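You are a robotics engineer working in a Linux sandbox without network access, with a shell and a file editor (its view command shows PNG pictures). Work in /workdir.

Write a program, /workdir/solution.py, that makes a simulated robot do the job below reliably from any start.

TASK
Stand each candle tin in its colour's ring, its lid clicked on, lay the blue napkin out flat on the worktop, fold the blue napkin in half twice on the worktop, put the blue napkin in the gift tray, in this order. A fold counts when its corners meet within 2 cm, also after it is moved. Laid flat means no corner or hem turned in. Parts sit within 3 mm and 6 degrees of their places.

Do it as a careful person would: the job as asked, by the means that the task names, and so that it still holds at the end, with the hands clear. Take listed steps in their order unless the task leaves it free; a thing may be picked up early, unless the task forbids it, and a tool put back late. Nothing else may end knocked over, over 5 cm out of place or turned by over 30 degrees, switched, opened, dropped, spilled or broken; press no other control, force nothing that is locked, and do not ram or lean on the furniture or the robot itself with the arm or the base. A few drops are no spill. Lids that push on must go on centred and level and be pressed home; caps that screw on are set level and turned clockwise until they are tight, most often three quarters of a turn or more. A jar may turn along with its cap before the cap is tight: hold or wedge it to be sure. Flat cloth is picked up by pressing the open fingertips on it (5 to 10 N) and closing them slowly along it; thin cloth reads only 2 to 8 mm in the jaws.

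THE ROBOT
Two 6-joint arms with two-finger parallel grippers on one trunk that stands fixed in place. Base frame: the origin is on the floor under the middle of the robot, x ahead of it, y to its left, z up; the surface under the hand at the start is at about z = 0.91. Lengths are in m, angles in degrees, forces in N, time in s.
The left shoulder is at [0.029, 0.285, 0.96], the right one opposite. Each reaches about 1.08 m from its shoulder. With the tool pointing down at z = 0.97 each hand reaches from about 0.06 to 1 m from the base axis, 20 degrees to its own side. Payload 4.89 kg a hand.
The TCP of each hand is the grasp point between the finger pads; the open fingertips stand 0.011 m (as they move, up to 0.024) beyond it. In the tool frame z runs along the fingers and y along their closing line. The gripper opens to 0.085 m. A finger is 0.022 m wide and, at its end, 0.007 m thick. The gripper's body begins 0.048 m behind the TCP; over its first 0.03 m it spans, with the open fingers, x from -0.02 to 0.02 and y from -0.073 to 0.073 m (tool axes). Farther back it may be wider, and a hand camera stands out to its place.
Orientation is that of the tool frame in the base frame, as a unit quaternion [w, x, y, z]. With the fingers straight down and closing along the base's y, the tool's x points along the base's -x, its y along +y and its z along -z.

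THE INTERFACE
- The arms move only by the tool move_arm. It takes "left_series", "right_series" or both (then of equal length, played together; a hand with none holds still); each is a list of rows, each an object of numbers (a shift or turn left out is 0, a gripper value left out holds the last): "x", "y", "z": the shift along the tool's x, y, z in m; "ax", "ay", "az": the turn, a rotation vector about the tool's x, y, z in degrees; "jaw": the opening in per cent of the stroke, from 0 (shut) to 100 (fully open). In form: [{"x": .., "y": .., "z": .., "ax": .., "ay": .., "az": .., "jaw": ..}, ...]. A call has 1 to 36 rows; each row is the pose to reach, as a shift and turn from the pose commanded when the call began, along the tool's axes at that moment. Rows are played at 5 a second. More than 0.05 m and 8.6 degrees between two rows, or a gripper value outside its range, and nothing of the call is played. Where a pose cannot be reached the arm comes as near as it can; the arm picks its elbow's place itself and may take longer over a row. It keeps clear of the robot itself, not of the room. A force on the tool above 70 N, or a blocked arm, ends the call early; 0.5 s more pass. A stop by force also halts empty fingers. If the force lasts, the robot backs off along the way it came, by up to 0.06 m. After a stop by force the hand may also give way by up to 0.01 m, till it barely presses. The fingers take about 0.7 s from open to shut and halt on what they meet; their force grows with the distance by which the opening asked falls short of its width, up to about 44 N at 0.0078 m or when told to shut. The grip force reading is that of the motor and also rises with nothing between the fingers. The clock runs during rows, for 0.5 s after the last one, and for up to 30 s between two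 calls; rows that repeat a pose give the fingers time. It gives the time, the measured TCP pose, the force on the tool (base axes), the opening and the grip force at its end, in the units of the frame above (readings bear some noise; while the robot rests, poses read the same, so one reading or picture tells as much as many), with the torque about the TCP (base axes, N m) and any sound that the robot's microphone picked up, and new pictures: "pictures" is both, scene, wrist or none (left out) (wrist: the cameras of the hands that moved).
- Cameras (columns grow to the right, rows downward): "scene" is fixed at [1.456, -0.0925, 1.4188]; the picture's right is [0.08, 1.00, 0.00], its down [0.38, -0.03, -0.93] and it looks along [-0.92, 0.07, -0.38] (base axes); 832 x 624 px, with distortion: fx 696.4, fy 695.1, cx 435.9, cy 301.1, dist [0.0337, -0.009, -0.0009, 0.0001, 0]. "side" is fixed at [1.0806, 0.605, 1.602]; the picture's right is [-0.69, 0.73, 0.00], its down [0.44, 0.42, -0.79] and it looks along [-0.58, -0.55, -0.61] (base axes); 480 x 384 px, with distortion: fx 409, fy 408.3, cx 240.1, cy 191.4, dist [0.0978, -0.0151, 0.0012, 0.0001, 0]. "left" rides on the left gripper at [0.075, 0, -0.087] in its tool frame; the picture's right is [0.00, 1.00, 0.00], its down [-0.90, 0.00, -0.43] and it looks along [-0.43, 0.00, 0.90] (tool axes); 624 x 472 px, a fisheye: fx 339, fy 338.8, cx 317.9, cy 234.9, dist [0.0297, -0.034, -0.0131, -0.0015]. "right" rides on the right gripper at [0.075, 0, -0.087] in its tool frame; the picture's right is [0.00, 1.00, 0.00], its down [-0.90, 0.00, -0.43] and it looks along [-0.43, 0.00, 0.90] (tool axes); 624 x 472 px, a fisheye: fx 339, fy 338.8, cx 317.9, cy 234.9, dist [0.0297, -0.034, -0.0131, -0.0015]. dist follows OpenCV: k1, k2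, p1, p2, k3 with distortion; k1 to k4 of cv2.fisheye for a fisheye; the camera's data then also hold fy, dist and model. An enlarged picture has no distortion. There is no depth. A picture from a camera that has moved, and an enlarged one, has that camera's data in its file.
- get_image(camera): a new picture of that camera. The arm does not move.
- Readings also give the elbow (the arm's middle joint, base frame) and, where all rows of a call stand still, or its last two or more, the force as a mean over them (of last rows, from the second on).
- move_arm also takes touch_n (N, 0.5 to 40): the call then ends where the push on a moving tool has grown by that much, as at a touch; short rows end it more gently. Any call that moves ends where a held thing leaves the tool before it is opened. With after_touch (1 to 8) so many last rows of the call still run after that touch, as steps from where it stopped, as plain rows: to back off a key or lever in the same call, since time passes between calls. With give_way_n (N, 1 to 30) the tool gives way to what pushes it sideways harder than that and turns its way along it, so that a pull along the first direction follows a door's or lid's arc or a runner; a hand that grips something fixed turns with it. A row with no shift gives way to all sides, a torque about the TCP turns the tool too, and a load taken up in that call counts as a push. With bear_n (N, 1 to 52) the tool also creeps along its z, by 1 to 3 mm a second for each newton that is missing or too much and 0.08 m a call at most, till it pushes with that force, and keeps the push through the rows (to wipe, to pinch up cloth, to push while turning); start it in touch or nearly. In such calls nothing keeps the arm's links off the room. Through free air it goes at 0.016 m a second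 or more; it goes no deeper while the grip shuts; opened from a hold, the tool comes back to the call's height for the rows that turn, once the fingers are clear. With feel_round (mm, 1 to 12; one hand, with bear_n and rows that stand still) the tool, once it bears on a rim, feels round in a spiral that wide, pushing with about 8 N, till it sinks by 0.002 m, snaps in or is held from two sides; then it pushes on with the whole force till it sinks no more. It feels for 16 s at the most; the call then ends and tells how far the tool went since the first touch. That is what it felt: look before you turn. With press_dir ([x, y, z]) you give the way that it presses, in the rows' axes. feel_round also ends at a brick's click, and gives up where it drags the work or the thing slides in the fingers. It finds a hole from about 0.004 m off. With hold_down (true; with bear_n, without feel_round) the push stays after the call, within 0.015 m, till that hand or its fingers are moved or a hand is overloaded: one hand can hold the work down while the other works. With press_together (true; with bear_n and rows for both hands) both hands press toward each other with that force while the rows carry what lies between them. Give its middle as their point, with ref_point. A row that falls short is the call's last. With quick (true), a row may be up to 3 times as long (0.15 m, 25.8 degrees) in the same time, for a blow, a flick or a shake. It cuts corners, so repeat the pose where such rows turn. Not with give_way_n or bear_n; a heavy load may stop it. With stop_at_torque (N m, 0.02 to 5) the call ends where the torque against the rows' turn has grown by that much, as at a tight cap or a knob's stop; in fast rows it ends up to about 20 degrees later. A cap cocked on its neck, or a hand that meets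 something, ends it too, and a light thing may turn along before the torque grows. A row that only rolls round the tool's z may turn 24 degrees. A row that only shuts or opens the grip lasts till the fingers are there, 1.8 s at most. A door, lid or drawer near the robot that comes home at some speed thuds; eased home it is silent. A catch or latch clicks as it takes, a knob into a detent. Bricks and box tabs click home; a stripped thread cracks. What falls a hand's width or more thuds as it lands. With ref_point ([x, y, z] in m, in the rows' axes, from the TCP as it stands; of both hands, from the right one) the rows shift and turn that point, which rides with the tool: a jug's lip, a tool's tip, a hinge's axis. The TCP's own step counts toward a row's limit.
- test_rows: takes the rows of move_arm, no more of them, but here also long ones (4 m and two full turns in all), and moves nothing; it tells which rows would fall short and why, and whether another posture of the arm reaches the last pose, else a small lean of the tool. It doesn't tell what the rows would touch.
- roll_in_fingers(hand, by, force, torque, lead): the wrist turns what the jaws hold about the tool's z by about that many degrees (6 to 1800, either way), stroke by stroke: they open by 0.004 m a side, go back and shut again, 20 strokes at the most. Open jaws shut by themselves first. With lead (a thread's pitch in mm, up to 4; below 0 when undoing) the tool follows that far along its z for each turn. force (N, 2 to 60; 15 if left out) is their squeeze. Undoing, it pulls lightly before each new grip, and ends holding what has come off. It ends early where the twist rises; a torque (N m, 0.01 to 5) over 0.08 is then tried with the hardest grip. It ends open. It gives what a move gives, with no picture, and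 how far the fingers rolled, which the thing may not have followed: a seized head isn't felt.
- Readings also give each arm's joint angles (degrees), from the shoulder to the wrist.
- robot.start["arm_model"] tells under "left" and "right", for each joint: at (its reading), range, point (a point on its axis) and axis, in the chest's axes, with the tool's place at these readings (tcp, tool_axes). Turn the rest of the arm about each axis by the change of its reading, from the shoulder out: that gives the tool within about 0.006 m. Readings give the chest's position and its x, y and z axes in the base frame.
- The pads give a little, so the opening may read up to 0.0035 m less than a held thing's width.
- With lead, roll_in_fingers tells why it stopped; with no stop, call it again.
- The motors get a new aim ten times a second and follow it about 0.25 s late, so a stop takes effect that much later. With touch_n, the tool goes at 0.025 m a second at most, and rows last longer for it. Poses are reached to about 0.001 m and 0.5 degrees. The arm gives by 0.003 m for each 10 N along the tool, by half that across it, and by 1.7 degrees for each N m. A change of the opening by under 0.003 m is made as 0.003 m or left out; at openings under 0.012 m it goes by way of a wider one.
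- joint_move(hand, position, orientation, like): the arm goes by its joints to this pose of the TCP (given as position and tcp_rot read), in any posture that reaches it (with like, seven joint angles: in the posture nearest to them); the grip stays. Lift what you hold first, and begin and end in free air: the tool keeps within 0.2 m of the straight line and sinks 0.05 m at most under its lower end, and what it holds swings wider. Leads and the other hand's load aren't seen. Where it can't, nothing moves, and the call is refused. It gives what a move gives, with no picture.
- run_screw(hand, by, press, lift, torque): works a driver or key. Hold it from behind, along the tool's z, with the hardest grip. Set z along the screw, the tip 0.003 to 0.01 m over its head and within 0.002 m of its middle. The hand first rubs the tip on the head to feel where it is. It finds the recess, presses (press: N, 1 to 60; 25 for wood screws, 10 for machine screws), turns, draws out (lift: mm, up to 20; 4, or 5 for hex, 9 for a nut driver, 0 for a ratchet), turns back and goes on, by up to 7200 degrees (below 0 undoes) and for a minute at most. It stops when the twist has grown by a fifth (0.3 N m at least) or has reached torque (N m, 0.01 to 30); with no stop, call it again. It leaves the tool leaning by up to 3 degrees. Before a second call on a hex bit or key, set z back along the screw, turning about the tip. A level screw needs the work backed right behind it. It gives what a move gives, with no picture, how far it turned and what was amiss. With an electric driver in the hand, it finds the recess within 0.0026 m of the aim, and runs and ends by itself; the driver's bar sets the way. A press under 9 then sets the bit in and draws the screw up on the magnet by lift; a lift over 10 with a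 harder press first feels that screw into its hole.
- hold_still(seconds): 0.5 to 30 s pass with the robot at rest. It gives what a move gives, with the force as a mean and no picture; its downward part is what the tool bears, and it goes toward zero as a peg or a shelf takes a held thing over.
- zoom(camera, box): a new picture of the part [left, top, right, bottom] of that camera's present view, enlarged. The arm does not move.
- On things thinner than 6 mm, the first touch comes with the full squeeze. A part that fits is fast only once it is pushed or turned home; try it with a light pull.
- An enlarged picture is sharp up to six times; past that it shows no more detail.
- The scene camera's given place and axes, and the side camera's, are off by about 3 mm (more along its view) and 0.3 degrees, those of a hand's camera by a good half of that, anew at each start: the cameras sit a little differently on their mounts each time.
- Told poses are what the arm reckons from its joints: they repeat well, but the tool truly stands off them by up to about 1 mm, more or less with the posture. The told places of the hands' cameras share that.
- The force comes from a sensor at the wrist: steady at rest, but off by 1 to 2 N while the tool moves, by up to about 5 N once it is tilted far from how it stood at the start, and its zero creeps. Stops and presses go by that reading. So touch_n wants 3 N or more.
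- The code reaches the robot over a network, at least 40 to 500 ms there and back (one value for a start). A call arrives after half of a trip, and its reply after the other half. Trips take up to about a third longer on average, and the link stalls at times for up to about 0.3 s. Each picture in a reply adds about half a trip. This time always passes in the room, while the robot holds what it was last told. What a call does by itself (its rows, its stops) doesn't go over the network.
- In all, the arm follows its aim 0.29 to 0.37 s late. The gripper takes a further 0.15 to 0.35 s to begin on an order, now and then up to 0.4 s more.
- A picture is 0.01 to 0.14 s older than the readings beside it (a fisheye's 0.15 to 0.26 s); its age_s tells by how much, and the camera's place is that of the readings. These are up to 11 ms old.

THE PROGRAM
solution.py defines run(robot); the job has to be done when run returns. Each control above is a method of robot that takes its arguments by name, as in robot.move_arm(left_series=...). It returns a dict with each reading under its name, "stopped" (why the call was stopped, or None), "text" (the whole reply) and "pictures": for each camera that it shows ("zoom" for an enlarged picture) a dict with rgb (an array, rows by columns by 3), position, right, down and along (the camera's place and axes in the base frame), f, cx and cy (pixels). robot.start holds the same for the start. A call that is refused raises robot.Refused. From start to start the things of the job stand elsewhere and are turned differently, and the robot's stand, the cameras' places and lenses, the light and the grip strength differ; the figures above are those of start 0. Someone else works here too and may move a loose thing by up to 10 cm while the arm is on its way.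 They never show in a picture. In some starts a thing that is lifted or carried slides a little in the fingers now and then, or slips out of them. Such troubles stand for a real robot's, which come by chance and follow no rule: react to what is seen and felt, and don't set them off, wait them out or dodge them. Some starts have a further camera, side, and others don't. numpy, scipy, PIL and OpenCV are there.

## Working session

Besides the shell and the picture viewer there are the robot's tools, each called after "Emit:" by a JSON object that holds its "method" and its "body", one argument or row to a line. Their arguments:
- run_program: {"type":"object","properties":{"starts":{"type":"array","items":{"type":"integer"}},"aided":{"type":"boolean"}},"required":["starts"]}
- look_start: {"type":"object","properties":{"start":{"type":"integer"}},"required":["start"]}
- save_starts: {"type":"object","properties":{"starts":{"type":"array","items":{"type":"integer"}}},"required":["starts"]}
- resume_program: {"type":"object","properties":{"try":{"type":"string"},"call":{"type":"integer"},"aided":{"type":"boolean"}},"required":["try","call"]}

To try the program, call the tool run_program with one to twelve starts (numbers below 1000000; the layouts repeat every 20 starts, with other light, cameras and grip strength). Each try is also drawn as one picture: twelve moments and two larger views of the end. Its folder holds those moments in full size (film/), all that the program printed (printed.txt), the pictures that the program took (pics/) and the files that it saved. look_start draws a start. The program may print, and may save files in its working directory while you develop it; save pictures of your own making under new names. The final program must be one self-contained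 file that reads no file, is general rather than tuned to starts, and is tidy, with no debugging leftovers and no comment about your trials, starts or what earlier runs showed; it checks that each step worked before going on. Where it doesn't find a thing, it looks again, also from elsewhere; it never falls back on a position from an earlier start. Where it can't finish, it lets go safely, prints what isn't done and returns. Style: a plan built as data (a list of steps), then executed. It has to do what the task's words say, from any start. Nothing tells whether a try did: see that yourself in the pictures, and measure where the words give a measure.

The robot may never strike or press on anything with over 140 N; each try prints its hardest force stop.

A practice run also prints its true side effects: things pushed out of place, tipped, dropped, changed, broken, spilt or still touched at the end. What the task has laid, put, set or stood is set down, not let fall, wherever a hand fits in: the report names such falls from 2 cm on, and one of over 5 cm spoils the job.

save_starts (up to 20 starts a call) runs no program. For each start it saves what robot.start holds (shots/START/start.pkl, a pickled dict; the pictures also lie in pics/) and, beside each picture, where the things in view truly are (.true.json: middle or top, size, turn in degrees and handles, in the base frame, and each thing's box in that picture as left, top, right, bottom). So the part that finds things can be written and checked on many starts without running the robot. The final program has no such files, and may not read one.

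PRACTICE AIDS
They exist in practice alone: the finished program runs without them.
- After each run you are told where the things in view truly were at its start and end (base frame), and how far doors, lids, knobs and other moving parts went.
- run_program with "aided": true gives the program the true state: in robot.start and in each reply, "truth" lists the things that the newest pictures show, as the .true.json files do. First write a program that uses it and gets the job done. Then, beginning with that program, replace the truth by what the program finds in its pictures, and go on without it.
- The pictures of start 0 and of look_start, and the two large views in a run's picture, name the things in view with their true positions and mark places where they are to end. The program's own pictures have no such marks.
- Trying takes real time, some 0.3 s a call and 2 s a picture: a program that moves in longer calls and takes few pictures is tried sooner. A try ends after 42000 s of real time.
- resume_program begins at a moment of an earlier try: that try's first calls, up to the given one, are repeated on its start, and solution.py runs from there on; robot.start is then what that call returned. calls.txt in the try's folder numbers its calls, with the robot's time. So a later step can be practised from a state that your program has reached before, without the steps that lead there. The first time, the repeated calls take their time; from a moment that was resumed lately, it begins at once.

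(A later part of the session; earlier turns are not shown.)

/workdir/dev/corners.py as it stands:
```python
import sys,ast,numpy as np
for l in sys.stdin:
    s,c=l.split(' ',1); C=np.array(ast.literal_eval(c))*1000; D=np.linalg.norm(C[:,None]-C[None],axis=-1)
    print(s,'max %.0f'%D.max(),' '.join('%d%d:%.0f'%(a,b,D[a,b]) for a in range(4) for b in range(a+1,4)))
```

Emit:
{"method": "run_program", "body": {
  "starts": [1052,1053,1054,1055,1056,1057,1058,1059,1060,1061,1062,1067]
}}

```text
start 1052: the program ran to its end; ended at 703 s after 320 calls; force stops 0; side effects: none; picture: runs/049_start1052/film.png
truly, at the start (base frame, m): candle tin middle [0.574, -0.284, 0.927], turned -104.0 degrees; candle tin middle [0.565, -0.378, 0.927], turned 134.0 degrees; candle tin middle [0.541, -0.488, 0.927], turned -23.0 degrees; candle tin middle [0.653, -0.337, 0.927], turned 3.0 degrees; tin lid middle [0.621, -0.484, 0.916], turned -97.0 degrees; tin lid middle [0.59, -0.574, 0.916], turned -89.0 degrees; tin lid middle [0.725, -0.436, 0.916], turned -168.0 degrees; tin lid middle [0.687, -0.585, 0.916], turned -119.0 degrees; blue napkin middle [0.707, -0.093, 0.929], its own corners [[0.732, -0.063, 0.911], [0.777, -0.11, 0.911], [0.655, -0.191, 0.911], [0.609, -0.011, 0.911]], 29% lying open; worktop top [0.9, 0.02, 0.91], turned -90.0 degrees; gift tray top [0.655, 0.264, 0.914], turned -90.0 degrees; gift tray middle [0.655, 0.34, 0.922], turned -90.0 degrees; whelk shell middle [0.81, 0.272, 0.923], turned 64.0 degrees; scallop shell middle [0.826, 0.216, 0.919], turned -134.0 degrees; cockle shell middle [0.81, 0.322, 0.921], turned -74.0 degrees; whelk shell middle [0.885, 0.225, 0.926], turned 69.0 degrees
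truly, at the end (base frame, m): candle tin middle [0.703, 0.473, 0.932], turned -103.0 degrees; candle tin middle [0.703, 0.402, 0.932], turned 134.0 degrees; candle tin middle [0.609, 0.474, 0.932], turned 47.0 degrees; candle tin middle [0.609, 0.401, 0.932], turned 3.0 degrees; tin lid middle [0.609, 0.473, 0.946], turned -97.0 degrees; tin lid middle [0.609, 0.401, 0.945], turned -89.0 degrees; tin lid middle [0.703, 0.473, 0.945], turned -168.0 degrees; tin lid middle [0.703, 0.402, 0.945], turned -119.0 degrees; blue napkin middle [0.656, 0.263, 0.918], its own corners [[0.587, 0.193, 0.916], [0.588, 0.192, 0.92], [0.584, 0.194, 0.919], [0.587, 0.192, 0.916]], 26% lying open; worktop top [0.9, 0.02, 0.91], turned -90.0 degrees; gift tray top [0.655, 0.264, 0.914], turned -90.0 degrees; gift tray middle [0.655, 0.34, 0.922], turned -90.0 degrees; whelk shell middle [0.81, 0.272, 0.923], turned 64.0 degrees; cockle shell middle [0.81, 0.322, 0.921], turned -74.0 degrees; scallop shell middle [0.826, 0.216, 0.919], turned -134.0 degrees; scallop shell middle [0.818, 0.388, 0.92], turned -86.0 degrees
truly, parts that move: kitchen scale tare button slides from 0 (shut) to 2 (open) mm: -0 at the start, -0 to -0 on the way, -0 at the end; top linen drawer unit drawer slides from 0 (shut) to 475 (open) mm: -0 at the start, -0 to -0 on the way, -0 at the end
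done: the gift tray found
done: the right camera calibrated
done: the teal tin stood in its ring
trouble with "the orange tin stood in its ring": the fingers met something on the way down
done: the orange tin stood in its ring
done: the purple tin stood in its ring
done: the pink tin stood in its ring
done: the lid clicked onto the teal tin
done: the lid clicked onto the orange tin
done: the lid clicked onto the purple tin
done: the lid clicked onto the pink tin
done: the napkin laid out flat
done: the napkin folded once
done: the napkin folded twice
done: the napkin put in the tray

start 1053: the program ran to its end; ended at 702 s after 312 calls; force stops 0; side effects: none; picture: runs/049_start1053/film.png
truly, at the start (base frame, m): candle tin middle [0.532, -0.224, 0.927], turned -34.0 degrees; candle tin middle [0.53, -0.393, 0.927], turned -121.0 degrees; candle tin middle [0.678, -0.313, 0.927], turned -17.0 degrees; candle tin middle [0.616, -0.408, 0.927], turned 96.0 degrees; tin lid middle [0.532, -0.476, 0.916], turned -83.0 degrees; tin lid middle [0.545, -0.552, 0.916], turned -89.0 degrees; tin lid middle [0.66, -0.495, 0.916], turned -85.0 degrees; tin lid middle [0.661, -0.585, 0.916], turned -75.0 degrees; blue napkin middle [0.601, -0.052, 0.928], its own corners [[0.647, -0.01, 0.911], [0.673, -0.11, 0.911], [0.554, -0.129, 0.911], [0.525, 0.077, 0.911]], 32% lying open; worktop top [0.85, 0.02, 0.91], turned -90.0 degrees; gift tray top [0.605, 0.264, 0.914], turned -90.0 degrees
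truly, at the end (base frame, m): candle tin middle [0.652, 0.473, 0.932], turned -35.0 degrees; candle tin middle [0.653, 0.401, 0.932], turned -120.0 degrees; candle tin middle [0.56, 0.473, 0.932], turned -18.0 degrees; candle tin middle [0.56, 0.401, 0.932], turned 96.0 degrees; tin lid middle [0.652, 0.473, 0.945], turned -44.0 degrees; tin lid middle [0.56, 0.401, 0.945], turned -89.0 degrees; tin lid middle [0.56, 0.473, 0.945], turned -46.0 degrees; tin lid middle [0.653, 0.401, 0.945], turned -75.0 degrees; blue napkin middle [0.603, 0.26, 0.918], its own corners [[0.529, 0.192, 0.916], [0.533, 0.192, 0.925], [0.529, 0.195, 0.919], [0.532, 0.194, 0.917]], 26% lying open; worktop top [0.85, 0.02, 0.91], turned -90.0 degrees; gift tray top [0.606, 0.264, 0.914], turned -90.0 degrees; gift tray middle [0.606, 0.34, 0.922], turned -90.0 degrees; whelk shell middle [0.761, 0.272, 0.923], turned 64.0 degrees; cockle shell middle [0.76, 0.322, 0.921], turned -74.0 degrees; scallop shell middle [0.776, 0.216, 0.919], turned -134.0 degrees; scallop shell middle [0.768, 0.388, 0.92], turned -86.0 degrees
truly, parts that move: kitchen scale tare button slides from 0 (shut) to 2 (open) mm: -0 at the start, -0 to -0 on the way, -0 at the end; top linen drawer unit drawer slides from 0 (shut) to 475 (open) mm: -0 at the start, -0 to -0 on the way, -0 at the end
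done: the gift tray found
done: the right camera calibrated
done: the teal tin stood in its ring
done: the orange tin stood in its ring
done: the purple tin stood in its ring
trouble with "the pink tin stood in its ring": the fingers did not close on it
done: the pink tin stood in its ring
done: the lid clicked onto the teal tin
done: the lid clicked onto the orange tin
done: the lid clicked onto the purple tin
done: the lid clicked onto the pink tin
done: the napkin laid out flat
done: the napkin folded once
done: the napkin folded twice
done: the napkin put in the tray

start 1054: the program ran to its end; ended at 604 s after 312 calls; force stops 0; side effects: none; picture: runs/049_start1054/film.png
truly, at the start (base frame, m): candle tin middle [0.517, -0.331, 0.927], turned -107.0 degrees; candle tin middle [0.627, -0.266, 0.927], turned 1.0 degrees; candle tin middle [0.634, -0.353, 0.927], turned 165.0 degrees; candle tin middle [0.613, -0.436, 0.927], turned -107.0 degrees; tin lid middle [0.521, -0.442, 0.916], turned -144.0 degrees; tin lid middle [0.526, -0.577, 0.916], turned 30.0 degrees; tin lid middle [0.636, -0.537, 0.916], turned 2.0 degrees; tin lid middle [0.637, -0.631, 0.916], turned -106.0 degrees; blue napkin middle [0.594, -0.102, 0.928], its own corners [[0.616, -0.06, 0.911], [0.661, -0.152, 0.911], [0.542, -0.168, 0.911], [0.51, 0.01, 0.911]], 30% lying open; worktop top [0.85, -0.03, 0.91], turned -90.0 degrees; gift tray top [0.605, 0.214, 0.914], turned -90.0 degrees; gift tray middle [0.605, 0.29, 0.922], turned -90.0 degrees
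truly, at the end (base frame, m): candle tin middle [0.653, 0.423, 0.932], turned -106.0 degrees; candle tin middle [0.653, 0.351, 0.932], turned 1.0 degrees; candle tin middle [0.56, 0.423, 0.932], turned 175.0 degrees; candle tin middle [0.559, 0.351, 0.932], turned -106.0 degrees; tin lid middle [0.653, 0.423, 0.945], turned -145.0 degrees; tin lid middle [0.559, 0.351, 0.945], turned 32.0 degrees; tin lid middle [0.56, 0.423, 0.945], turned 3.0 degrees; tin lid middle [0.653, 0.351, 0.945], turned -107.0 degrees; blue napkin middle [0.603, 0.214, 0.918], its own corners [[0.534, 0.143, 0.916], [0.535, 0.144, 0.931], [0.535, 0.143, 0.917], [0.534, 0.15, 0.917]], 27% lying open; worktop top [0.85, -0.03, 0.91], turned -90.0 degrees; gift tray top [0.605, 0.214, 0.914], turned -90.0 degrees; gift tray middle [0.606, 0.29, 0.922], turned -90.0 degrees; whelk shell middle [0.76, 0.222, 0.923], turned 64.0 degrees; cockle shell middle [0.76, 0.272, 0.921], turned -74.0 degrees; scallop shell middle [0.776, 0.166, 0.919], turned -134.0 degrees; scallop shell middle [0.768, 0.338, 0.92], turned -86.0 degrees
truly, parts that move: kitchen scale tare button slides from 0 (shut) to 2 (open) mm: -0 at the start, -0 to -0 on the way, -0 at the end; top linen drawer unit drawer slides from 0 (shut) to 475 (open) mm: -0 at the start, -0 to -0 on the way, -0 at the end
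done: the gift tray found
done: the right camera calibrated
done: the teal tin stood in its ring
done: the orange tin stood in its ring
done: the purple tin stood in its ring
done: the pink tin stood in its ring
done: the lid clicked onto the teal tin
done: the lid clicked onto the orange tin
done: the lid clicked onto the purple tin
done: the lid clicked onto the pink tin
done: the napkin laid out flat
done: the napkin folded once
done: the napkin folded twice
done: the napkin put in the tray

start 1055: the program ran to its end; ended at 682 s after 302 calls; force stops 0; side effects: none; picture: runs/049_start1055/film.png
truly, at the start (base frame, m): candle tin middle [0.56, -0.251, 0.927], turned -133.0 degrees; candle tin middle [0.634, -0.405, 0.927], turned -99.0 degrees; candle tin middle [0.74, -0.277, 0.927], turned -9.0 degrees; candle tin middle [0.73, -0.366, 0.927], turned 71.0 degrees; tin lid middle [0.607, -0.485, 0.916], turned -90.0 degrees; tin lid middle [0.585, -0.586, 0.916], turned -148.0 degrees; tin lid middle [0.683, -0.482, 0.916], turned -98.0 degrees; tin lid middle [0.641, -0.246, 0.916], turned 177.0 degrees; blue napkin middle [0.684, -0.038, 0.928], its own corners [[0.714, -0.006, 0.911], [0.756, -0.084, 0.911], [0.629, -0.104, 0.91], [0.597, 0.058, 0.911]], 30% lying open; worktop top [0.9, 0.02, 0.91], turned -90.0 degrees; gift tray top [0.655, 0.264, 0.914], turned -90.0 degrees
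truly, at the end (base frame, m): candle tin middle [0.702, 0.472, 0.932], turned -93.0 degrees; candle tin middle [0.703, 0.402, 0.932], turned -37.0 degrees; candle tin middle [0.608, 0.473, 0.932], turned -10.0 degrees; candle tin middle [0.608, 0.401, 0.932], turned 71.0 degrees; tin lid middle [0.608, 0.401, 0.945], turned -90.0 degrees; tin lid middle [0.703, 0.402, 0.945], turned -148.0 degrees; tin lid middle [0.608, 0.473, 0.945], turned -99.0 degrees; tin lid middle [0.702, 0.472, 0.945], turned 177.0 degrees; blue napkin middle [0.653, 0.262, 0.918], its own corners [[0.583, 0.189, 0.916], [0.588, 0.191, 0.922], [0.584, 0.196, 0.917], [0.582, 0.192, 0.916]], 26% lying open; worktop top [0.9, 0.02, 0.91], turned -90.0 degrees; gift tray top [0.655, 0.264, 0.914], turned -90.0 degrees; gift tray middle [0.655, 0.34, 0.922], turned -90.0 degrees; whelk shell middle [0.811, 0.272, 0.923], turned 64.0 degrees; cockle shell middle [0.81, 0.322, 0.921], turned -74.0 degrees; scallop shell middle [0.826, 0.216, 0.919], turned -134.0 degrees; scallop shell middle [0.818, 0.388, 0.92], turned -86.0 degrees
truly, parts that move: kitchen scale tare button slides from 0 (shut) to 2 (open) mm: -0 at the start, -0 to -0 on the way, -0 at the end; top linen drawer unit drawer slides from 0 (shut) to 475 (open) mm: -0 at the start, -0 to -0 on the way, -0 at the end
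done: the gift tray found
done: the right camera calibrated
done: the teal tin stood in its ring
done: the orange tin stood in its ring
done: the purple tin stood in its ring
done: the pink tin stood in its ring
done: the lid clicked onto the teal tin
done: the lid clicked onto the orange tin
done: the lid clicked onto the purple tin
done: the lid clicked onto the pink tin
done: the napkin laid out flat
done: the napkin folded once
done: the napkin folded twice
done: the napkin put in the tray

start 1056: the program ran to its end; ended at 620 s after 295 calls; force stops 0; side effects: none; picture: runs/049_start1056/film.png
truly, at the start (base frame, m): candle tin middle [0.512, -0.118, 0.927], turned -114.0 degrees; candle tin middle [0.539, -0.227, 0.927], turned -40.0 degrees; candle tin middle [0.691, -0.073, 0.927], turned -83.0 degrees; candle tin middle [0.596, -0.106, 0.927], turned -37.0 degrees; tin lid middle [0.519, -0.334, 0.916], turned 34.0 degrees; tin lid middle [0.502, -0.449, 0.916], turned -20.0 degrees; tin lid middle [0.655, -0.234, 0.916], turned 178.0 degrees; tin lid middle [0.634, -0.341, 0.916], turned -40.0 degrees; blue napkin middle [0.621, 0.135, 0.927], its own corners [[0.676, 0.171, 0.911], [0.67, 0.097, 0.911], [0.554, 0.078, 0.91], [0.576, 0.273, 0.911]], 30% lying open; worktop top [0.85, 0.17, 0.91], turned -90.0 degrees; gift tray top [0.605, 0.414, 0.914], turned -90.0 degrees; gift tray middle [0.605, 0.49, 0.922], turned -90.0 degrees; whelk shell middle [0.76, 0.422, 0.923], turned 64.0 degrees; scallop shell middle [0.776, 0.366, 0.919], turned -134.0 degrees; cockle shell middle [0.76, 0.472, 0.921], turned -74.0 degrees
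truly, at the end (base frame, m): candle tin middle [0.653, 0.621, 0.932], turned -124.0 degrees; candle tin middle [0.652, 0.55, 0.932], turned -38.0 degrees; candle tin middle [0.56, 0.623, 0.932], turned -71.0 degrees; candle tin middle [0.559, 0.55, 0.932], turned -37.0 degrees; tin lid middle [0.56, 0.623, 0.945], turned 34.0 degrees; tin lid middle [0.652, 0.55, 0.945], turned -11.0 degrees; tin lid middle [0.653, 0.621, 0.945], turned 171.0 degrees; tin lid middle [0.559, 0.55, 0.945], turned -35.0 degrees; blue napkin middle [0.603, 0.407, 0.918], its own corners [[0.53, 0.339, 0.916], [0.535, 0.337, 0.92], [0.53, 0.34, 0.92], [0.534, 0.34, 0.917]], 27% lying open; worktop top [0.85, 0.17, 0.91], turned -90.0 degrees; gift tray top [0.605, 0.413, 0.914], turned -90.0 degrees; gift tray middle [0.605, 0.489, 0.922], turned -90.0 degrees; whelk shell middle [0.76, 0.422, 0.923], turned 64.0 degrees; cockle shell middle [0.76, 0.472, 0.921], turned -74.0 degrees; scallop shell middle [0.776, 0.366, 0.919], turned -134.0 degrees; scallop shell middle [0.768, 0.538, 0.92], turned -86.0 degrees
truly, parts that move: kitchen scale tare button slides from 0 (shut) to 2 (open) mm: -0 at the start, -0 to -0 on the way, -0 at the end; top linen drawer unit drawer slides from 0 (shut) to 475 (open) mm: -0 at the start, -0 to -0 on the way, -0 at the end; second linen drawer unit drawer slides from 0 (shut) to 475 (open) mm: 0 at the start, 0 to 0 on the way, 0 at the end
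done: the gift tray found
done: the right camera calibrated
done: the teal tin stood in its ring
trouble with "the orange tin stood in its ring": stopped in row 7 (left hand): the held thing left the tool
done: the orange tin stood in its ring
done: the purple tin stood in its ring
trouble with "the pink tin stood in its ring": stopped in row 5 (left hand): the held thing left the tool
done: the pink tin stood in its ring
done: the lid clicked onto the teal tin
done: the lid clicked onto the orange tin
done: the lid clicked onto the purple tin
done: the lid clicked onto the pink tin
done: the napkin laid out flat
done: the napkin folded once
done: the napkin folded twice
done: the napkin put in the tray

start 1057: the program ran to its end; ended at 624 s after 310 calls; force stops 0; side effects: none; picture: runs/049_start1057/film.png
truly, at the start (base frame, m): candle tin middle [0.469, -0.283, 0.927], turned -70.0 degrees; candle tin middle [0.547, -0.292, 0.927], turned 92.0 degrees; candle tin middle [0.637, -0.415, 0.927], turned 79.0 degrees; candle tin middle [0.614, -0.178, 0.927], turned 101.0 degrees; tin lid middle [0.5, -0.185, 0.916], turned 158.0 degrees; tin lid middle [0.583, -0.553, 0.916], turned -19.0 degrees; tin lid middle [0.543, -0.41, 0.916], turned -25.0 degrees; tin lid middle [0.637, -0.318, 0.916], turned -86.0 degrees; blue napkin middle [0.576, 0.012, 0.927], its own corners [[0.615, 0.032, 0.911], [0.647, -0.049, 0.911], [0.52, -0.062, 0.911], [0.527, 0.127, 0.911]], 32% lying open; worktop top [0.8, 0.07, 0.91], turned -90.0 degrees; gift tray top [0.555, 0.314, 0.914], turned -90.0 degrees; gift tray middle [0.555, 0.39, 0.922], turned -90.0 degrees; whelk shell middle [0.711, 0.322, 0.923], turned 64.0 degrees; scallop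 shell middle [0.726, 0.266, 0.919], turned -134.0 degrees; cockle shell middle [0.71, 0.372, 0.921], turned -74.0 degrees; whelk shell middle [0.785, 0.275, 0.926], turned 69.0 degrees
truly, at the end (base frame, m): candle tin middle [0.603, 0.523, 0.932], turned -77.0 degrees; candle tin middle [0.604, 0.451, 0.932], turned 96.0 degrees; candle tin middle [0.509, 0.523, 0.932], turned 79.0 degrees; candle tin middle [0.509, 0.451, 0.932], turned 101.0 degrees; tin lid middle [0.603, 0.523, 0.945], turned 158.0 degrees; tin lid middle [0.604, 0.451, 0.945], turned -19.0 degrees; tin lid middle [0.51, 0.451, 0.946], turned -29.0 degrees; tin lid middle [0.509, 0.523, 0.945], turned -86.0 degrees; blue napkin middle [0.556, 0.31, 0.918], its own corners [[0.483, 0.243, 0.916], [0.484, 0.243, 0.923], [0.481, 0.244, 0.922], [0.485, 0.246, 0.917]], 25% lying open; worktop top [0.8, 0.07, 0.91], turned -90.0 degrees; gift tray top [0.555, 0.314, 0.914], turned -90.0 degrees; gift tray middle [0.556, 0.39, 0.922], turned -90.0 degrees; whelk shell middle [0.711, 0.322, 0.923], turned 64.0 degrees; cockle shell middle [0.71, 0.372, 0.921], turned -74.0 degrees; scallop shell middle [0.726, 0.266, 0.919], turned -134.0 degrees; scallop shell middle [0.718, 0.438, 0.92], turned -86.0 degrees
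truly, parts that move: kitchen scale tare button slides from 0 (shut) to 2 (open) mm: -0 at the start, -0 to -0 on the way, -0 at the end; top linen drawer unit drawer slides from 0 (shut) to 475 (open) mm: -0 at the start, -0 to -0 on the way, -0 at the end
done: the gift tray found
done: the right camera calibrated
trouble with "the teal tin stood in its ring": the fingers met something on the way down
done: the teal tin stood in its ring
done: the orange tin stood in its ring
done: the purple tin stood in its ring
done: the pink tin stood in its ring
done: the lid clicked onto the teal tin
done: the lid clicked onto the orange tin
done: the lid clicked onto the purple tin
done: the lid clicked onto the pink tin
done: the napkin laid out flat
done: the napkin folded once
done: the napkin folded twice
done: the napkin put in the tray

start 1058: the program ran to its end; ended at 586 s after 297 calls; force stops 0; side effects: none; picture: runs/049_start1058/film.png
truly, at the start (base frame, m): candle tin middle [0.478, -0.135, 0.927], turned 152.0 degrees; candle tin middle [0.493, -0.224, 0.927], turned -65.0 degrees; candle tin middle [0.59, -0.089, 0.927], turned 176.0 degrees; candle tin middle [0.637, -0.246, 0.927], turned -158.0 degrees; tin lid middle [0.475, -0.359, 0.916], turned 3.0 degrees; tin lid middle [0.497, -0.45, 0.916], turned -20.0 degrees; tin lid middle [0.579, -0.353, 0.916], turned -89.0 degrees; tin lid middle [0.618, -0.438, 0.916], turned 161.0 degrees; blue napkin middle [0.61, 0.111, 0.928], its own corners [[0.612, 0.161, 0.92], [0.683, 0.104, 0.911], [0.598, -0.003, 0.911], [0.475, 0.168, 0.911]], 32% lying open; worktop top [0.8, 0.17, 0.91], turned -90.0 degrees; gift tray top [0.555, 0.414, 0.914], turned -90.0 degrees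; gift tray middle [0.555, 0.49, 0.922], turned -90.0 degrees; scallop shell middle [0.726, 0.366, 0.919], turned -134.0 degrees; whelk shell middle [0.71, 0.422, 0.923], turned 64.0 degrees; whelk shell middle [0.785, 0.375, 0.926], turned 69.0 degrees; cockle shell middle [0.71, 0.472, 0.921], turned -74.0 degrees
truly, at the end (base frame, m): candle tin middle [0.604, 0.624, 0.932], turned 147.0 degrees; candle tin middle [0.604, 0.552, 0.932], turned -66.0 degrees; candle tin middle [0.509, 0.623, 0.932], turned -176.0 degrees; candle tin middle [0.51, 0.552, 0.932], turned -158.0 degrees; tin lid middle [0.509, 0.623, 0.945], turned 12.0 degrees; tin lid middle [0.604, 0.552, 0.945], turned -20.0 degrees; tin lid middle [0.604, 0.624, 0.945], turned -79.0 degrees; tin lid middle [0.51, 0.552, 0.945], turned 169.0 degrees; blue napkin middle [0.552, 0.407, 0.918], its own corners [[0.479, 0.338, 0.916], [0.484, 0.338, 0.92], [0.481, 0.341, 0.919], [0.48, 0.34, 0.917]], 27% lying open; worktop top [0.8, 0.17, 0.91], turned -90.0 degrees; gift tray top [0.556, 0.414, 0.914], turned -90.0 degrees; gift tray middle [0.556, 0.49, 0.922], turned -90.0 degrees; whelk shell middle [0.71, 0.422, 0.923], turned 64.0 degrees; cockle shell middle [0.71, 0.472, 0.921], turned -74.0 degrees; scallop shell middle [0.726, 0.366, 0.919], turned -134.0 degrees; scallop shell middle [0.718, 0.538, 0.92], turned -86.0 degrees
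truly, parts that move: kitchen scale tare button slides from 0 (shut) to 2 (open) mm: -0 at the start, -0 to -0 on the way, -0 at the end; top linen drawer unit drawer slides from 0 (shut) to 475 (open) mm: -0 at the start, -0 to -0 on the way, -0 at the end
done: the gift tray found
done: the right camera calibrated
done: the teal tin stood in its ring
trouble with "the orange tin stood in its ring": stopped in row 8 (left hand): the held thing left the tool
done: the orange tin stood in its ring
done: the purple tin stood in its ring
done: the pink tin stood in its ring
done: the lid clicked onto the teal tin
done: the lid clicked onto the orange tin
done: the lid clicked onto the purple tin
done: the lid clicked onto the pink tin
done: the napkin laid out flat
done: the napkin folded once
done: the napkin folded twice
done: the napkin put in the tray

start 1059: the program ran to its end; ended at 683 s after 313 calls; force stops 0; side effects: none; picture: runs/049_start1059/film.png
truly, at the start (base frame, m): candle tin middle [0.569, -0.309, 0.927], turned -178.0 degrees; candle tin middle [0.541, -0.434, 0.927], turned -96.0 degrees; candle tin middle [0.724, -0.304, 0.927], turned -64.0 degrees; candle tin middle [0.717, -0.416, 0.927], turned 18.0 degrees; tin lid middle [0.568, -0.537, 0.916], turned 83.0 degrees; tin lid middle [0.583, -0.625, 0.916], turned -85.0 degrees; tin lid middle [0.673, -0.508, 0.916], turned -71.0 degrees; tin lid middle [0.709, -0.614, 0.916], turned 73.0 degrees; blue napkin middle [0.697, -0.095, 0.927], its own corners [[0.728, -0.058, 0.911], [0.755, -0.146, 0.911], [0.646, -0.198, 0.911], [0.58, -0.008, 0.911]], 30% lying open; worktop top [0.9, -0.03, 0.91], turned -90.0 degrees; gift tray top [0.655, 0.214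, 0.914], turned -90.0 degrees
truly, at the end (base frame, m): candle tin middle [0.702, 0.423, 0.932], turned -178.0 degrees; candle tin middle [0.7, 0.352, 0.932], turned -75.0 degrees; candle tin middle [0.608, 0.423, 0.932], turned -64.0 degrees; candle tin middle [0.606, 0.353, 0.932], turned 18.0 degrees; tin lid middle [0.608, 0.423, 0.945], turned 102.0 degrees; tin lid middle [0.7, 0.352, 0.945], turned -85.0 degrees; tin lid middle [0.702, 0.423, 0.945], turned -72.0 degrees; tin lid middle [0.606, 0.353, 0.945], turned 73.0 degrees; blue napkin middle [0.646, 0.211, 0.918], its own corners [[0.575, 0.143, 0.916], [0.576, 0.142, 0.925], [0.572, 0.144, 0.922], [0.577, 0.142, 0.916]], 26% lying open; worktop top [0.9, -0.03, 0.91], turned -90.0 degrees; gift tray top [0.653, 0.215, 0.914], turned -90.0 degrees; gift tray middle [0.653, 0.291, 0.922], turned -90.0 degrees; whelk shell middle [0.81, 0.222, 0.923], turned 64.0 degrees; cockle shell middle [0.81, 0.272, 0.921], turned -74.0 degrees; scallop shell middle [0.826, 0.166, 0.919], turned -134.0 degrees; scallop shell middle [0.818, 0.338, 0.92], turned -86.0 degrees
truly, parts that move: kitchen scale tare button slides from 0 (shut) to 2 (open) mm: -0 at the start, -0 to -0 on the way, -0 at the end; top linen drawer unit drawer slides from 0 (shut) to 475 (open) mm: -0 at the start, -0 to -0 on the way, -0 at the end
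done: the gift tray found
done: the right camera calibrated
done: the teal tin stood in its ring
done: the orange tin stood in its ring
done: the purple tin stood in its ring
done: the pink tin stood in its ring
done: the lid clicked onto the teal tin
done: the lid clicked onto the orange tin
done: the lid clicked onto the purple tin
done: the lid clicked onto the pink tin
done: the napkin laid out flat
done: the napkin folded once
done: the napkin folded twice
done: the napkin put in the tray

start 1060: the program ran to its end; ended at 583 s after 273 calls; force stops 0; side effects: none; picture: runs/049_start1060/film.png
truly, at the start (base frame, m): candle tin middle [0.529, -0.453, 0.927], turned -87.0 degrees; candle tin middle [0.504, -0.334, 0.927], turned 94.0 degrees; candle tin middle [0.674, -0.12, 0.927], turned -10.0 degrees; candle tin middle [0.695, -0.254, 0.927], turned 95.0 degrees; tin lid middle [0.529, -0.182, 0.916], turned -97.0 degrees; tin lid middle [0.582, -0.378, 0.916], turned -171.0 degrees; tin lid middle [0.614, -0.256, 0.916], turned -177.0 degrees; tin lid middle [0.674, -0.405, 0.916], turned 171.0 degrees; blue napkin middle [0.613, 0.075, 0.928], its own corners [[0.638, 0.116, 0.911], [0.683, 0.031, 0.911], [0.551, -0.025, 0.911], [0.522, 0.183, 0.911]], 30% lying open; worktop top [0.85, 0.12, 0.91], turned -90.0 degrees; gift tray top [0.605, 0.364, 0.914], turned -90.0 degrees; gift tray middle [0.605, 0.44, 0.922], turned -90.0 degrees; scallop shell middle [0.776, 0.316, 0.919], turned -134.0 degrees; whelk shell middle [0.761, 0.372, 0.923], turned 64.0 degrees; cockle shell middle [0.76, 0.422, 0.921], turned -74.0 degrees; whelk shell middle [0.835, 0.325, 0.926], turned 69.0 degrees
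truly, at the end (base frame, m): candle tin middle [0.654, 0.573, 0.932], turned -79.0 degrees; candle tin middle [0.653, 0.501, 0.932], turned 94.0 degrees; candle tin middle [0.56, 0.574, 0.932], turned -11.0 degrees; candle tin middle [0.56, 0.501, 0.932], turned 101.0 degrees; tin lid middle [0.654, 0.573, 0.945], turned -102.0 degrees; tin lid middle [0.56, 0.501, 0.945], turned -169.0 degrees; tin lid middle [0.56, 0.574, 0.945], turned -176.0 degrees; tin lid middle [0.653, 0.501, 0.945], turned 170.0 degrees; blue napkin middle [0.604, 0.361, 0.918], its own corners [[0.534, 0.289, 0.916], [0.535, 0.293, 0.922], [0.529, 0.296, 0.921], [0.536, 0.289, 0.916]], 26% lying open; worktop top [0.85, 0.12, 0.91], turned -90.0 degrees; gift tray top [0.606, 0.364, 0.914], turned -90.0 degrees; gift tray middle [0.606, 0.44, 0.922], turned -90.0 degrees; whelk shell middle [0.761, 0.372, 0.923], turned 64.0 degrees; cockle shell middle [0.76, 0.422, 0.921], turned -74.0 degrees; scallop shell middle [0.776, 0.316, 0.919], turned -134.0 degrees; scallop shell middle [0.768, 0.488, 0.92], turned -86.0 degrees
truly, parts that move: kitchen scale tare button slides from 0 (shut) to 2 (open) mm: -0 at the start, -0 to -0 on the way, -0 at the end; top linen drawer unit drawer slides from 0 (shut) to 475 (open) mm: -0 at the start, -0 to -0 on the way, -0 at the end; second linen drawer unit drawer slides from 0 (shut) to 475 (open) mm: 0 at the start, 0 to 0 on the way, 0 at the end; right glassware cupboard door turns from 0 (shut) to 94 (open) degrees: 0 at the start, 0 to 0 on the way, 0 at the end
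done: the gift tray found
done: the right camera calibrated
done: the teal tin stood in its ring
done: the orange tin stood in its ring
trouble with "the purple tin stood in its ring": stopped in row 7 (right hand): the held thing left the tool
done: the purple tin stood in its ring
done: the pink tin stood in its ring
done: the lid clicked onto the teal tin
done: the lid clicked onto the orange tin
done: the lid clicked onto the purple tin
done: the lid clicked onto the pink tin
done: the napkin laid out flat
done: the napkin folded once
done: the napkin folded twice
done: the napkin put in the tray

start 1061: the program ran to its end; ended at 567 s after 293 calls; force stops 0; side effects: none; picture: runs/049_start1061/film.png
truly, at the start (base frame, m): candle tin middle [0.621, -0.212, 0.927], turned 77.0 degrees; candle tin middle [0.581, -0.293, 0.927], turned 34.0 degrees; candle tin middle [0.832, -0.077, 0.927], turned 98.0 degrees; candle tin middle [0.669, -0.129, 0.927], turned 7.0 degrees; tin lid middle [0.572, -0.41, 0.916], turned -17.0 degrees; tin lid middle [0.571, -0.492, 0.916], turned 94.0 degrees; tin lid middle [0.702, -0.411, 0.916], turned -97.0 degrees; tin lid middle [0.729, -0.494, 0.916], turned 25.0 degrees; blue napkin middle [0.651, 0.013, 0.926], its own corners [[0.681, 0.071, 0.911], [0.717, -0.03, 0.911], [0.608, -0.084, 0.914], [0.569, 0.126, 0.911]], 29% lying open; worktop top [0.9, 0.12, 0.91], turned -90.0 degrees; gift tray top [0.655, 0.364, 0.914], turned -90.0 degrees; gift tray middle [0.655, 0.44, 0.922], turned -90.0 degrees; whelk shell middle [0.811, 0.372, 0.923], turned 64.0 degrees; scallop shell middle [0.826, 0.316, 0.919], turned -134.0 degrees; cockle shell middle [0.81, 0.422, 0.921], turned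 -74.0 degrees; whelk shell middle [0.885, 0.325, 0.926], turned 69.0 degrees
truly, at the end (base frame, m): candle tin middle [0.704, 0.574, 0.932], turned 77.0 degrees; candle tin middle [0.703, 0.502, 0.932], turned 34.0 degrees; candle tin middle [0.61, 0.573, 0.932], turned 99.0 degrees; candle tin middle [0.609, 0.501, 0.932], turned 8.0 degrees; tin lid middle [0.704, 0.574, 0.945], turned 33.0 degrees; tin lid middle [0.609, 0.501, 0.945], turned 94.0 degrees; tin lid middle [0.61, 0.573, 0.945], turned -78.0 degrees; tin lid middle [0.703, 0.502, 0.945], turned 25.0 degrees; blue napkin middle [0.654, 0.358, 0.918], its own corners [[0.582, 0.29, 0.916], [0.584, 0.29, 0.921], [0.578, 0.292, 0.92], [0.585, 0.291, 0.917]], 26% lying open; worktop top [0.9, 0.12, 0.91], turned -90.0 degrees; gift tray top [0.656, 0.364, 0.914], turned -90.0 degrees; gift tray middle [0.656, 0.44, 0.922], turned -90.0 degrees; whelk shell middle [0.811, 0.372, 0.923], turned 64.0 degrees; cockle shell middle [0.81, 0.422, 0.921], turned -74.0 degrees; scallop shell middle [0.826, 0.316, 0.919], turned -134.0 degrees; scallop shell middle [0.818, 0.488, 0.92], turned -86.0 degrees
truly, parts that move: kitchen scale tare button slides from 0 (shut) to 2 (open) mm: -0 at the start, -0 to -0 on the way, -0 at the end; top linen drawer unit drawer slides from 0 (shut) to 475 (open) mm: -0 at the start, -0 to -0 on the way, -0 at the end
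done: the gift tray found
done: the right camera calibrated
done: the teal tin stood in its ring
done: the orange tin stood in its ring
done: the purple tin stood in its ring
trouble with "the pink tin stood in its ring": the fingers did not close on it
done: the pink tin stood in its ring
done: the lid clicked onto the teal tin
done: the lid clicked onto the orange tin
done: the lid clicked onto the purple tin
done: the lid clicked onto the pink tin
done: the napkin laid out flat
done: the napkin folded once
done: the napkin folded twice
done: the napkin put in the tray

start 1062: the program ran to its end; ended at 535 s after 272 calls; force stops 0; side effects: none; picture: runs/049_start1062/film.png
truly, at the start (base frame, m): candle tin middle [0.471, -0.304, 0.927], turned -1.0 degrees; candle tin middle [0.487, -0.403, 0.927], turned -79.0 degrees; candle tin middle [0.596, -0.226, 0.927], turned 100.0 degrees; candle tin middle [0.63, -0.377, 0.927], turned 138.0 degrees; tin lid middle [0.523, -0.505, 0.916], turned -105.0 degrees; tin lid middle [0.462, -0.605, 0.916], turned -31.0 degrees; tin lid middle [0.63, -0.483, 0.916], turned 169.0 degrees; tin lid middle [0.615, -0.579, 0.916], turned -132.0 degrees; blue napkin middle [0.568, -0.054, 0.927], its own corners [[0.59, -0.031, 0.911], [0.615, -0.126, 0.911], [0.52, -0.135, 0.911], [0.504, 0.062, 0.911]], 30% lying open; worktop top [0.8, 0.02, 0.91], turned -90.0 degrees; gift tray top [0.555, 0.264, 0.914], turned -90.0 degrees; gift tray middle [0.555, 0.34, 0.922], turned -90.0 degrees; tea towel middle [0.79, -0.425, 0.913], its own corners [[0.676, -0.592, 0.911], [0.681, -0.59, 0.913], [0.68, -0.583, 0.914], [0.68, -0.579, 0.916]], 27% lying open; whelk shell middle [0.71, 0.272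, 0.923], turned 64.0 degrees; top linen drawer unit drawer middle [0.642, -0.355, 0.776], slid to -0.0 (shut 0.0, open 0.475); scallop shell middle [0.726, 0.216, 0.919], turned -134.0 degrees
truly, at the end (base frame, m): candle tin middle [0.603, 0.473, 0.932], turned -1.0 degrees; candle tin middle [0.603, 0.401, 0.932], turned -79.0 degrees; candle tin middle [0.509, 0.473, 0.932], turned 100.0 degrees; candle tin middle [0.509, 0.401, 0.932], turned 138.0 degrees; tin lid middle [0.509, 0.473, 0.945], turned -104.0 degrees; tin lid middle [0.603, 0.401, 0.945], turned -32.0 degrees; tin lid middle [0.603, 0.473, 0.945], turned 169.0 degrees; tin lid middle [0.509, 0.401, 0.945], turned -131.0 degrees; blue napkin middle [0.553, 0.261, 0.917], its own corners [[0.481, 0.189, 0.916], [0.488, 0.189, 0.925], [0.486, 0.191, 0.92], [0.482, 0.193, 0.917]], 26% lying open; worktop top [0.8, 0.02, 0.91], turned -90.0 degrees; gift tray top [0.555, 0.264, 0.914], turned -90.0 degrees; gift tray middle [0.555, 0.34, 0.922], turned -90.0 degrees; whelk shell middle [0.71, 0.272, 0.923], turned 64.0 degrees; cockle shell middle [0.71, 0.322, 0.921], turned -74.0 degrees; scallop shell middle [0.726, 0.216, 0.919], turned -134.0 degrees; scallop shell middle [0.718, 0.388, 0.92], turned -86.0 degrees
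truly, parts that move: top linen drawer unit drawer slides from 0 (shut) to 475 (open) mm: -0 at the start, -0 to -0 on the way, -0 at the end; kitchen scale tare button slides from 0 (shut) to 2 (open) mm: -0 at the start, -0 to -0 on the way, -0 at the end
done: the gift tray found
done: the right camera calibrated
done: the teal tin stood in its ring
done: the orange tin stood in its ring
done: the purple tin stood in its ring
done: the pink tin stood in its ring
done: the lid clicked onto the teal tin
done: the lid clicked onto the orange tin
done: the lid clicked onto the purple tin
done: the lid clicked onto the pink tin
done: the napkin laid out flat
done: the napkin folded once
done: the napkin folded twice
done: the napkin put in the tray

start 1067: the program ran to its end; ended at 648 s after 312 calls; force stops 0; side effects: none; picture: runs/049_start1067/film.png
truly, at the start (base frame, m): candle tin middle [0.502, -0.166, 0.927], turned 44.0 degrees; candle tin middle [0.541, -0.283, 0.927], turned 179.0 degrees; candle tin middle [0.683, -0.153, 0.927], turned -151.0 degrees; candle tin middle [0.665, -0.25, 0.927], turned -171.0 degrees; tin lid middle [0.535, -0.359, 0.916], turned -86.0 degrees; tin lid middle [0.51, -0.497, 0.916], turned -85.0 degrees; tin lid middle [0.68, -0.368, 0.916], turned -55.0 degrees; tin lid middle [0.588, -0.487, 0.916], turned -79.0 degrees; blue napkin middle [0.624, 0.022, 0.924], its own corners [[0.65, 0.06, 0.911], [0.703, -0.018, 0.911], [0.595, -0.08, 0.911], [0.525, 0.096, 0.911]], 33% lying open; worktop top [0.85, 0.12, 0.91], turned -90.0 degrees; gift tray top [0.605, 0.364, 0.914], turned -90.0 degrees; gift tray middle [0.605, 0.44, 0.922], turned -90.0 degrees; scallop shell middle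 [0.776, 0.316, 0.919], turned -134.0 degrees; whelk shell middle [0.761, 0.372, 0.923], turned 64.0 degrees; cockle shell middle [0.76, 0.422, 0.921], turned -74.0 degrees; whelk shell middle [0.835, 0.325, 0.926], turned 69.0 degrees
truly, at the end (base frame, m): candle tin middle [0.653, 0.573, 0.932], turned 44.0 degrees; candle tin middle [0.653, 0.5, 0.932], turned -130.0 degrees; candle tin middle [0.559, 0.573, 0.932], turned -150.0 degrees; candle tin middle [0.559, 0.5, 0.932], turned -171.0 degrees; tin lid middle [0.653, 0.573, 0.945], turned -86.0 degrees; tin lid middle [0.653, 0.5, 0.945], turned -91.0 degrees; tin lid middle [0.559, 0.573, 0.945], turned -55.0 degrees; tin lid middle [0.559, 0.5, 0.945], turned -79.0 degrees; blue napkin middle [0.599, 0.359, 0.918], its own corners [[0.526, 0.288, 0.918], [0.533, 0.291, 0.93], [0.531, 0.293, 0.929], [0.538, 0.3, 0.917]], 26% lying open; worktop top [0.85, 0.12, 0.91], turned -90.0 degrees; gift tray top [0.605, 0.364, 0.914], turned -90.0 degrees; gift tray middle [0.605, 0.44, 0.922], turned -90.0 degrees; whelk shell middle [0.761, 0.372, 0.923], turned 64.0 degrees; cockle shell middle [0.76, 0.422, 0.921], turned -74.0 degrees; scallop shell middle [0.776, 0.316, 0.919], turned -134.0 degrees; scallop shell middle [0.768, 0.488, 0.92], turned -86.0 degrees
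truly, parts that move: kitchen scale tare button slides from 0 (shut) to 2 (open) mm: -0 at the start, -0 to -0 on the way, -0 at the end; top linen drawer unit drawer slides from 0 (shut) to 475 (open) mm: -0 at the start, -0 to -0 on the way, -0 at the end
done: the gift tray found
done: the right camera calibrated
done: the teal tin stood in its ring
done: the orange tin stood in its ring
done: the purple tin stood in its ring
done: the pink tin stood in its ring
done: the lid clicked onto the teal tin
done: the lid clicked onto the orange tin
done: the lid clicked onto the purple tin
trouble with "the lid clicked onto the pink tin": the fingers did not close on it
done: the lid clicked onto the pink tin
done: the napkin laid out flat
done: the napkin folded once
done: the napkin folded twice
done: the napkin put in the tray
```

```bash
cd /workdir && cat > dev/end049.txt <<'EOF'
1052 [[0.587, 0.193, 0.916], [0.588, 0.192, 0.92], [0.584, 0.194, 0.919], [0.587, 0.192, 0.916]]
1053 [[0.529, 0.192, 0.916], [0.533, 0.192, 0.925], [0.529, 0.195, 0.919], [0.532, 0.194, 0.917]]
1054 [[0.534, 0.143, 0.916], [0.535, 0.144, 0.931], [0.535, 0.143, 0.917], [0.534, 0.15, 0.917]]
1055 [[0.583, 0.189, 0.916], [0.588, 0.191, 0.922], [0.584, 0.196, 0.917], [0.582, 0.192, 0.916]]
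1056 [[0.53, 0.339, 0.916], [0.535, 0.337, 0.92], [0.53, 0.34, 0.92], [0.534, 0.34, 0.917]]
1057 [[0.483, 0.243, 0.916], [0.484, 0.243, 0.923], [0.481, 0.244, 0.922], [0.485, 0.246, 0.917]]
1058 [[0.479, 0.338, 0.916], [0.484, 0.338, 0.92], [0.481, 0.341, 0.919], [0.48, 0.34, 0.917]]
1059 [[0.575, 0.143, 0.916], [0.576, 0.142, 0.925], [0.572, 0.144, 0.922], [0.577, 0.142, 0.916]]
1060 [[0.534, 0.289, 0.916], [0.535, 0.293, 0.922], [0.529, 0.296, 0.921], [0.536, 0.289, 0.916]]
1061 [[0.582, 0.29, 0.916], [0.584, 0.29, 0.921], [0.578, 0.292, 0.92], [0.585, 0.291, 0.917]]
1062 [[0.481, 0.189, 0.916], [0.488, 0.189, 0.925], [0.486, 0.191, 0.92], [0.482, 0.193, 0.917]]
1067 [[0.526, 0.288, 0.918], [0.533, 0.291, 0.93], [0.531, 0.293, 0.929], [0.538, 0.3, 0.917]]
EOF
python dev/corners.py < dev/end049.txt
```

```text
1052 max 5 01:4 02:4 03:1 12:5 13:4 23:5
1053 max 10 01:10 02:4 03:4 12:8 13:8 23:4
1054 max 15 01:15 02:1 03:7 12:14 13:15 23:7
1055 max 9 01:8 02:7 03:3 12:8 13:9 23:5
1056 max 7 01:7 02:4 03:4 12:6 13:4 23:5
1057 max 7 01:7 02:6 03:4 12:3 13:7 23:7
1058 max 6 01:6 02:5 03:2 12:4 13:5 23:2
1059 max 9 01:9 02:7 03:2 12:5 13:9 23:8
1060 max 11 01:7 02:10 03:2 12:7 13:7 23:11
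1061 max 8 01:5 02:6 03:3 12:6 13:4 23:8
1062 max 11 01:11 02:7 03:4 12:6 13:11 23:5
1067 max 17 01:14 02:13 03:17 12:3 13:17 23:16
```

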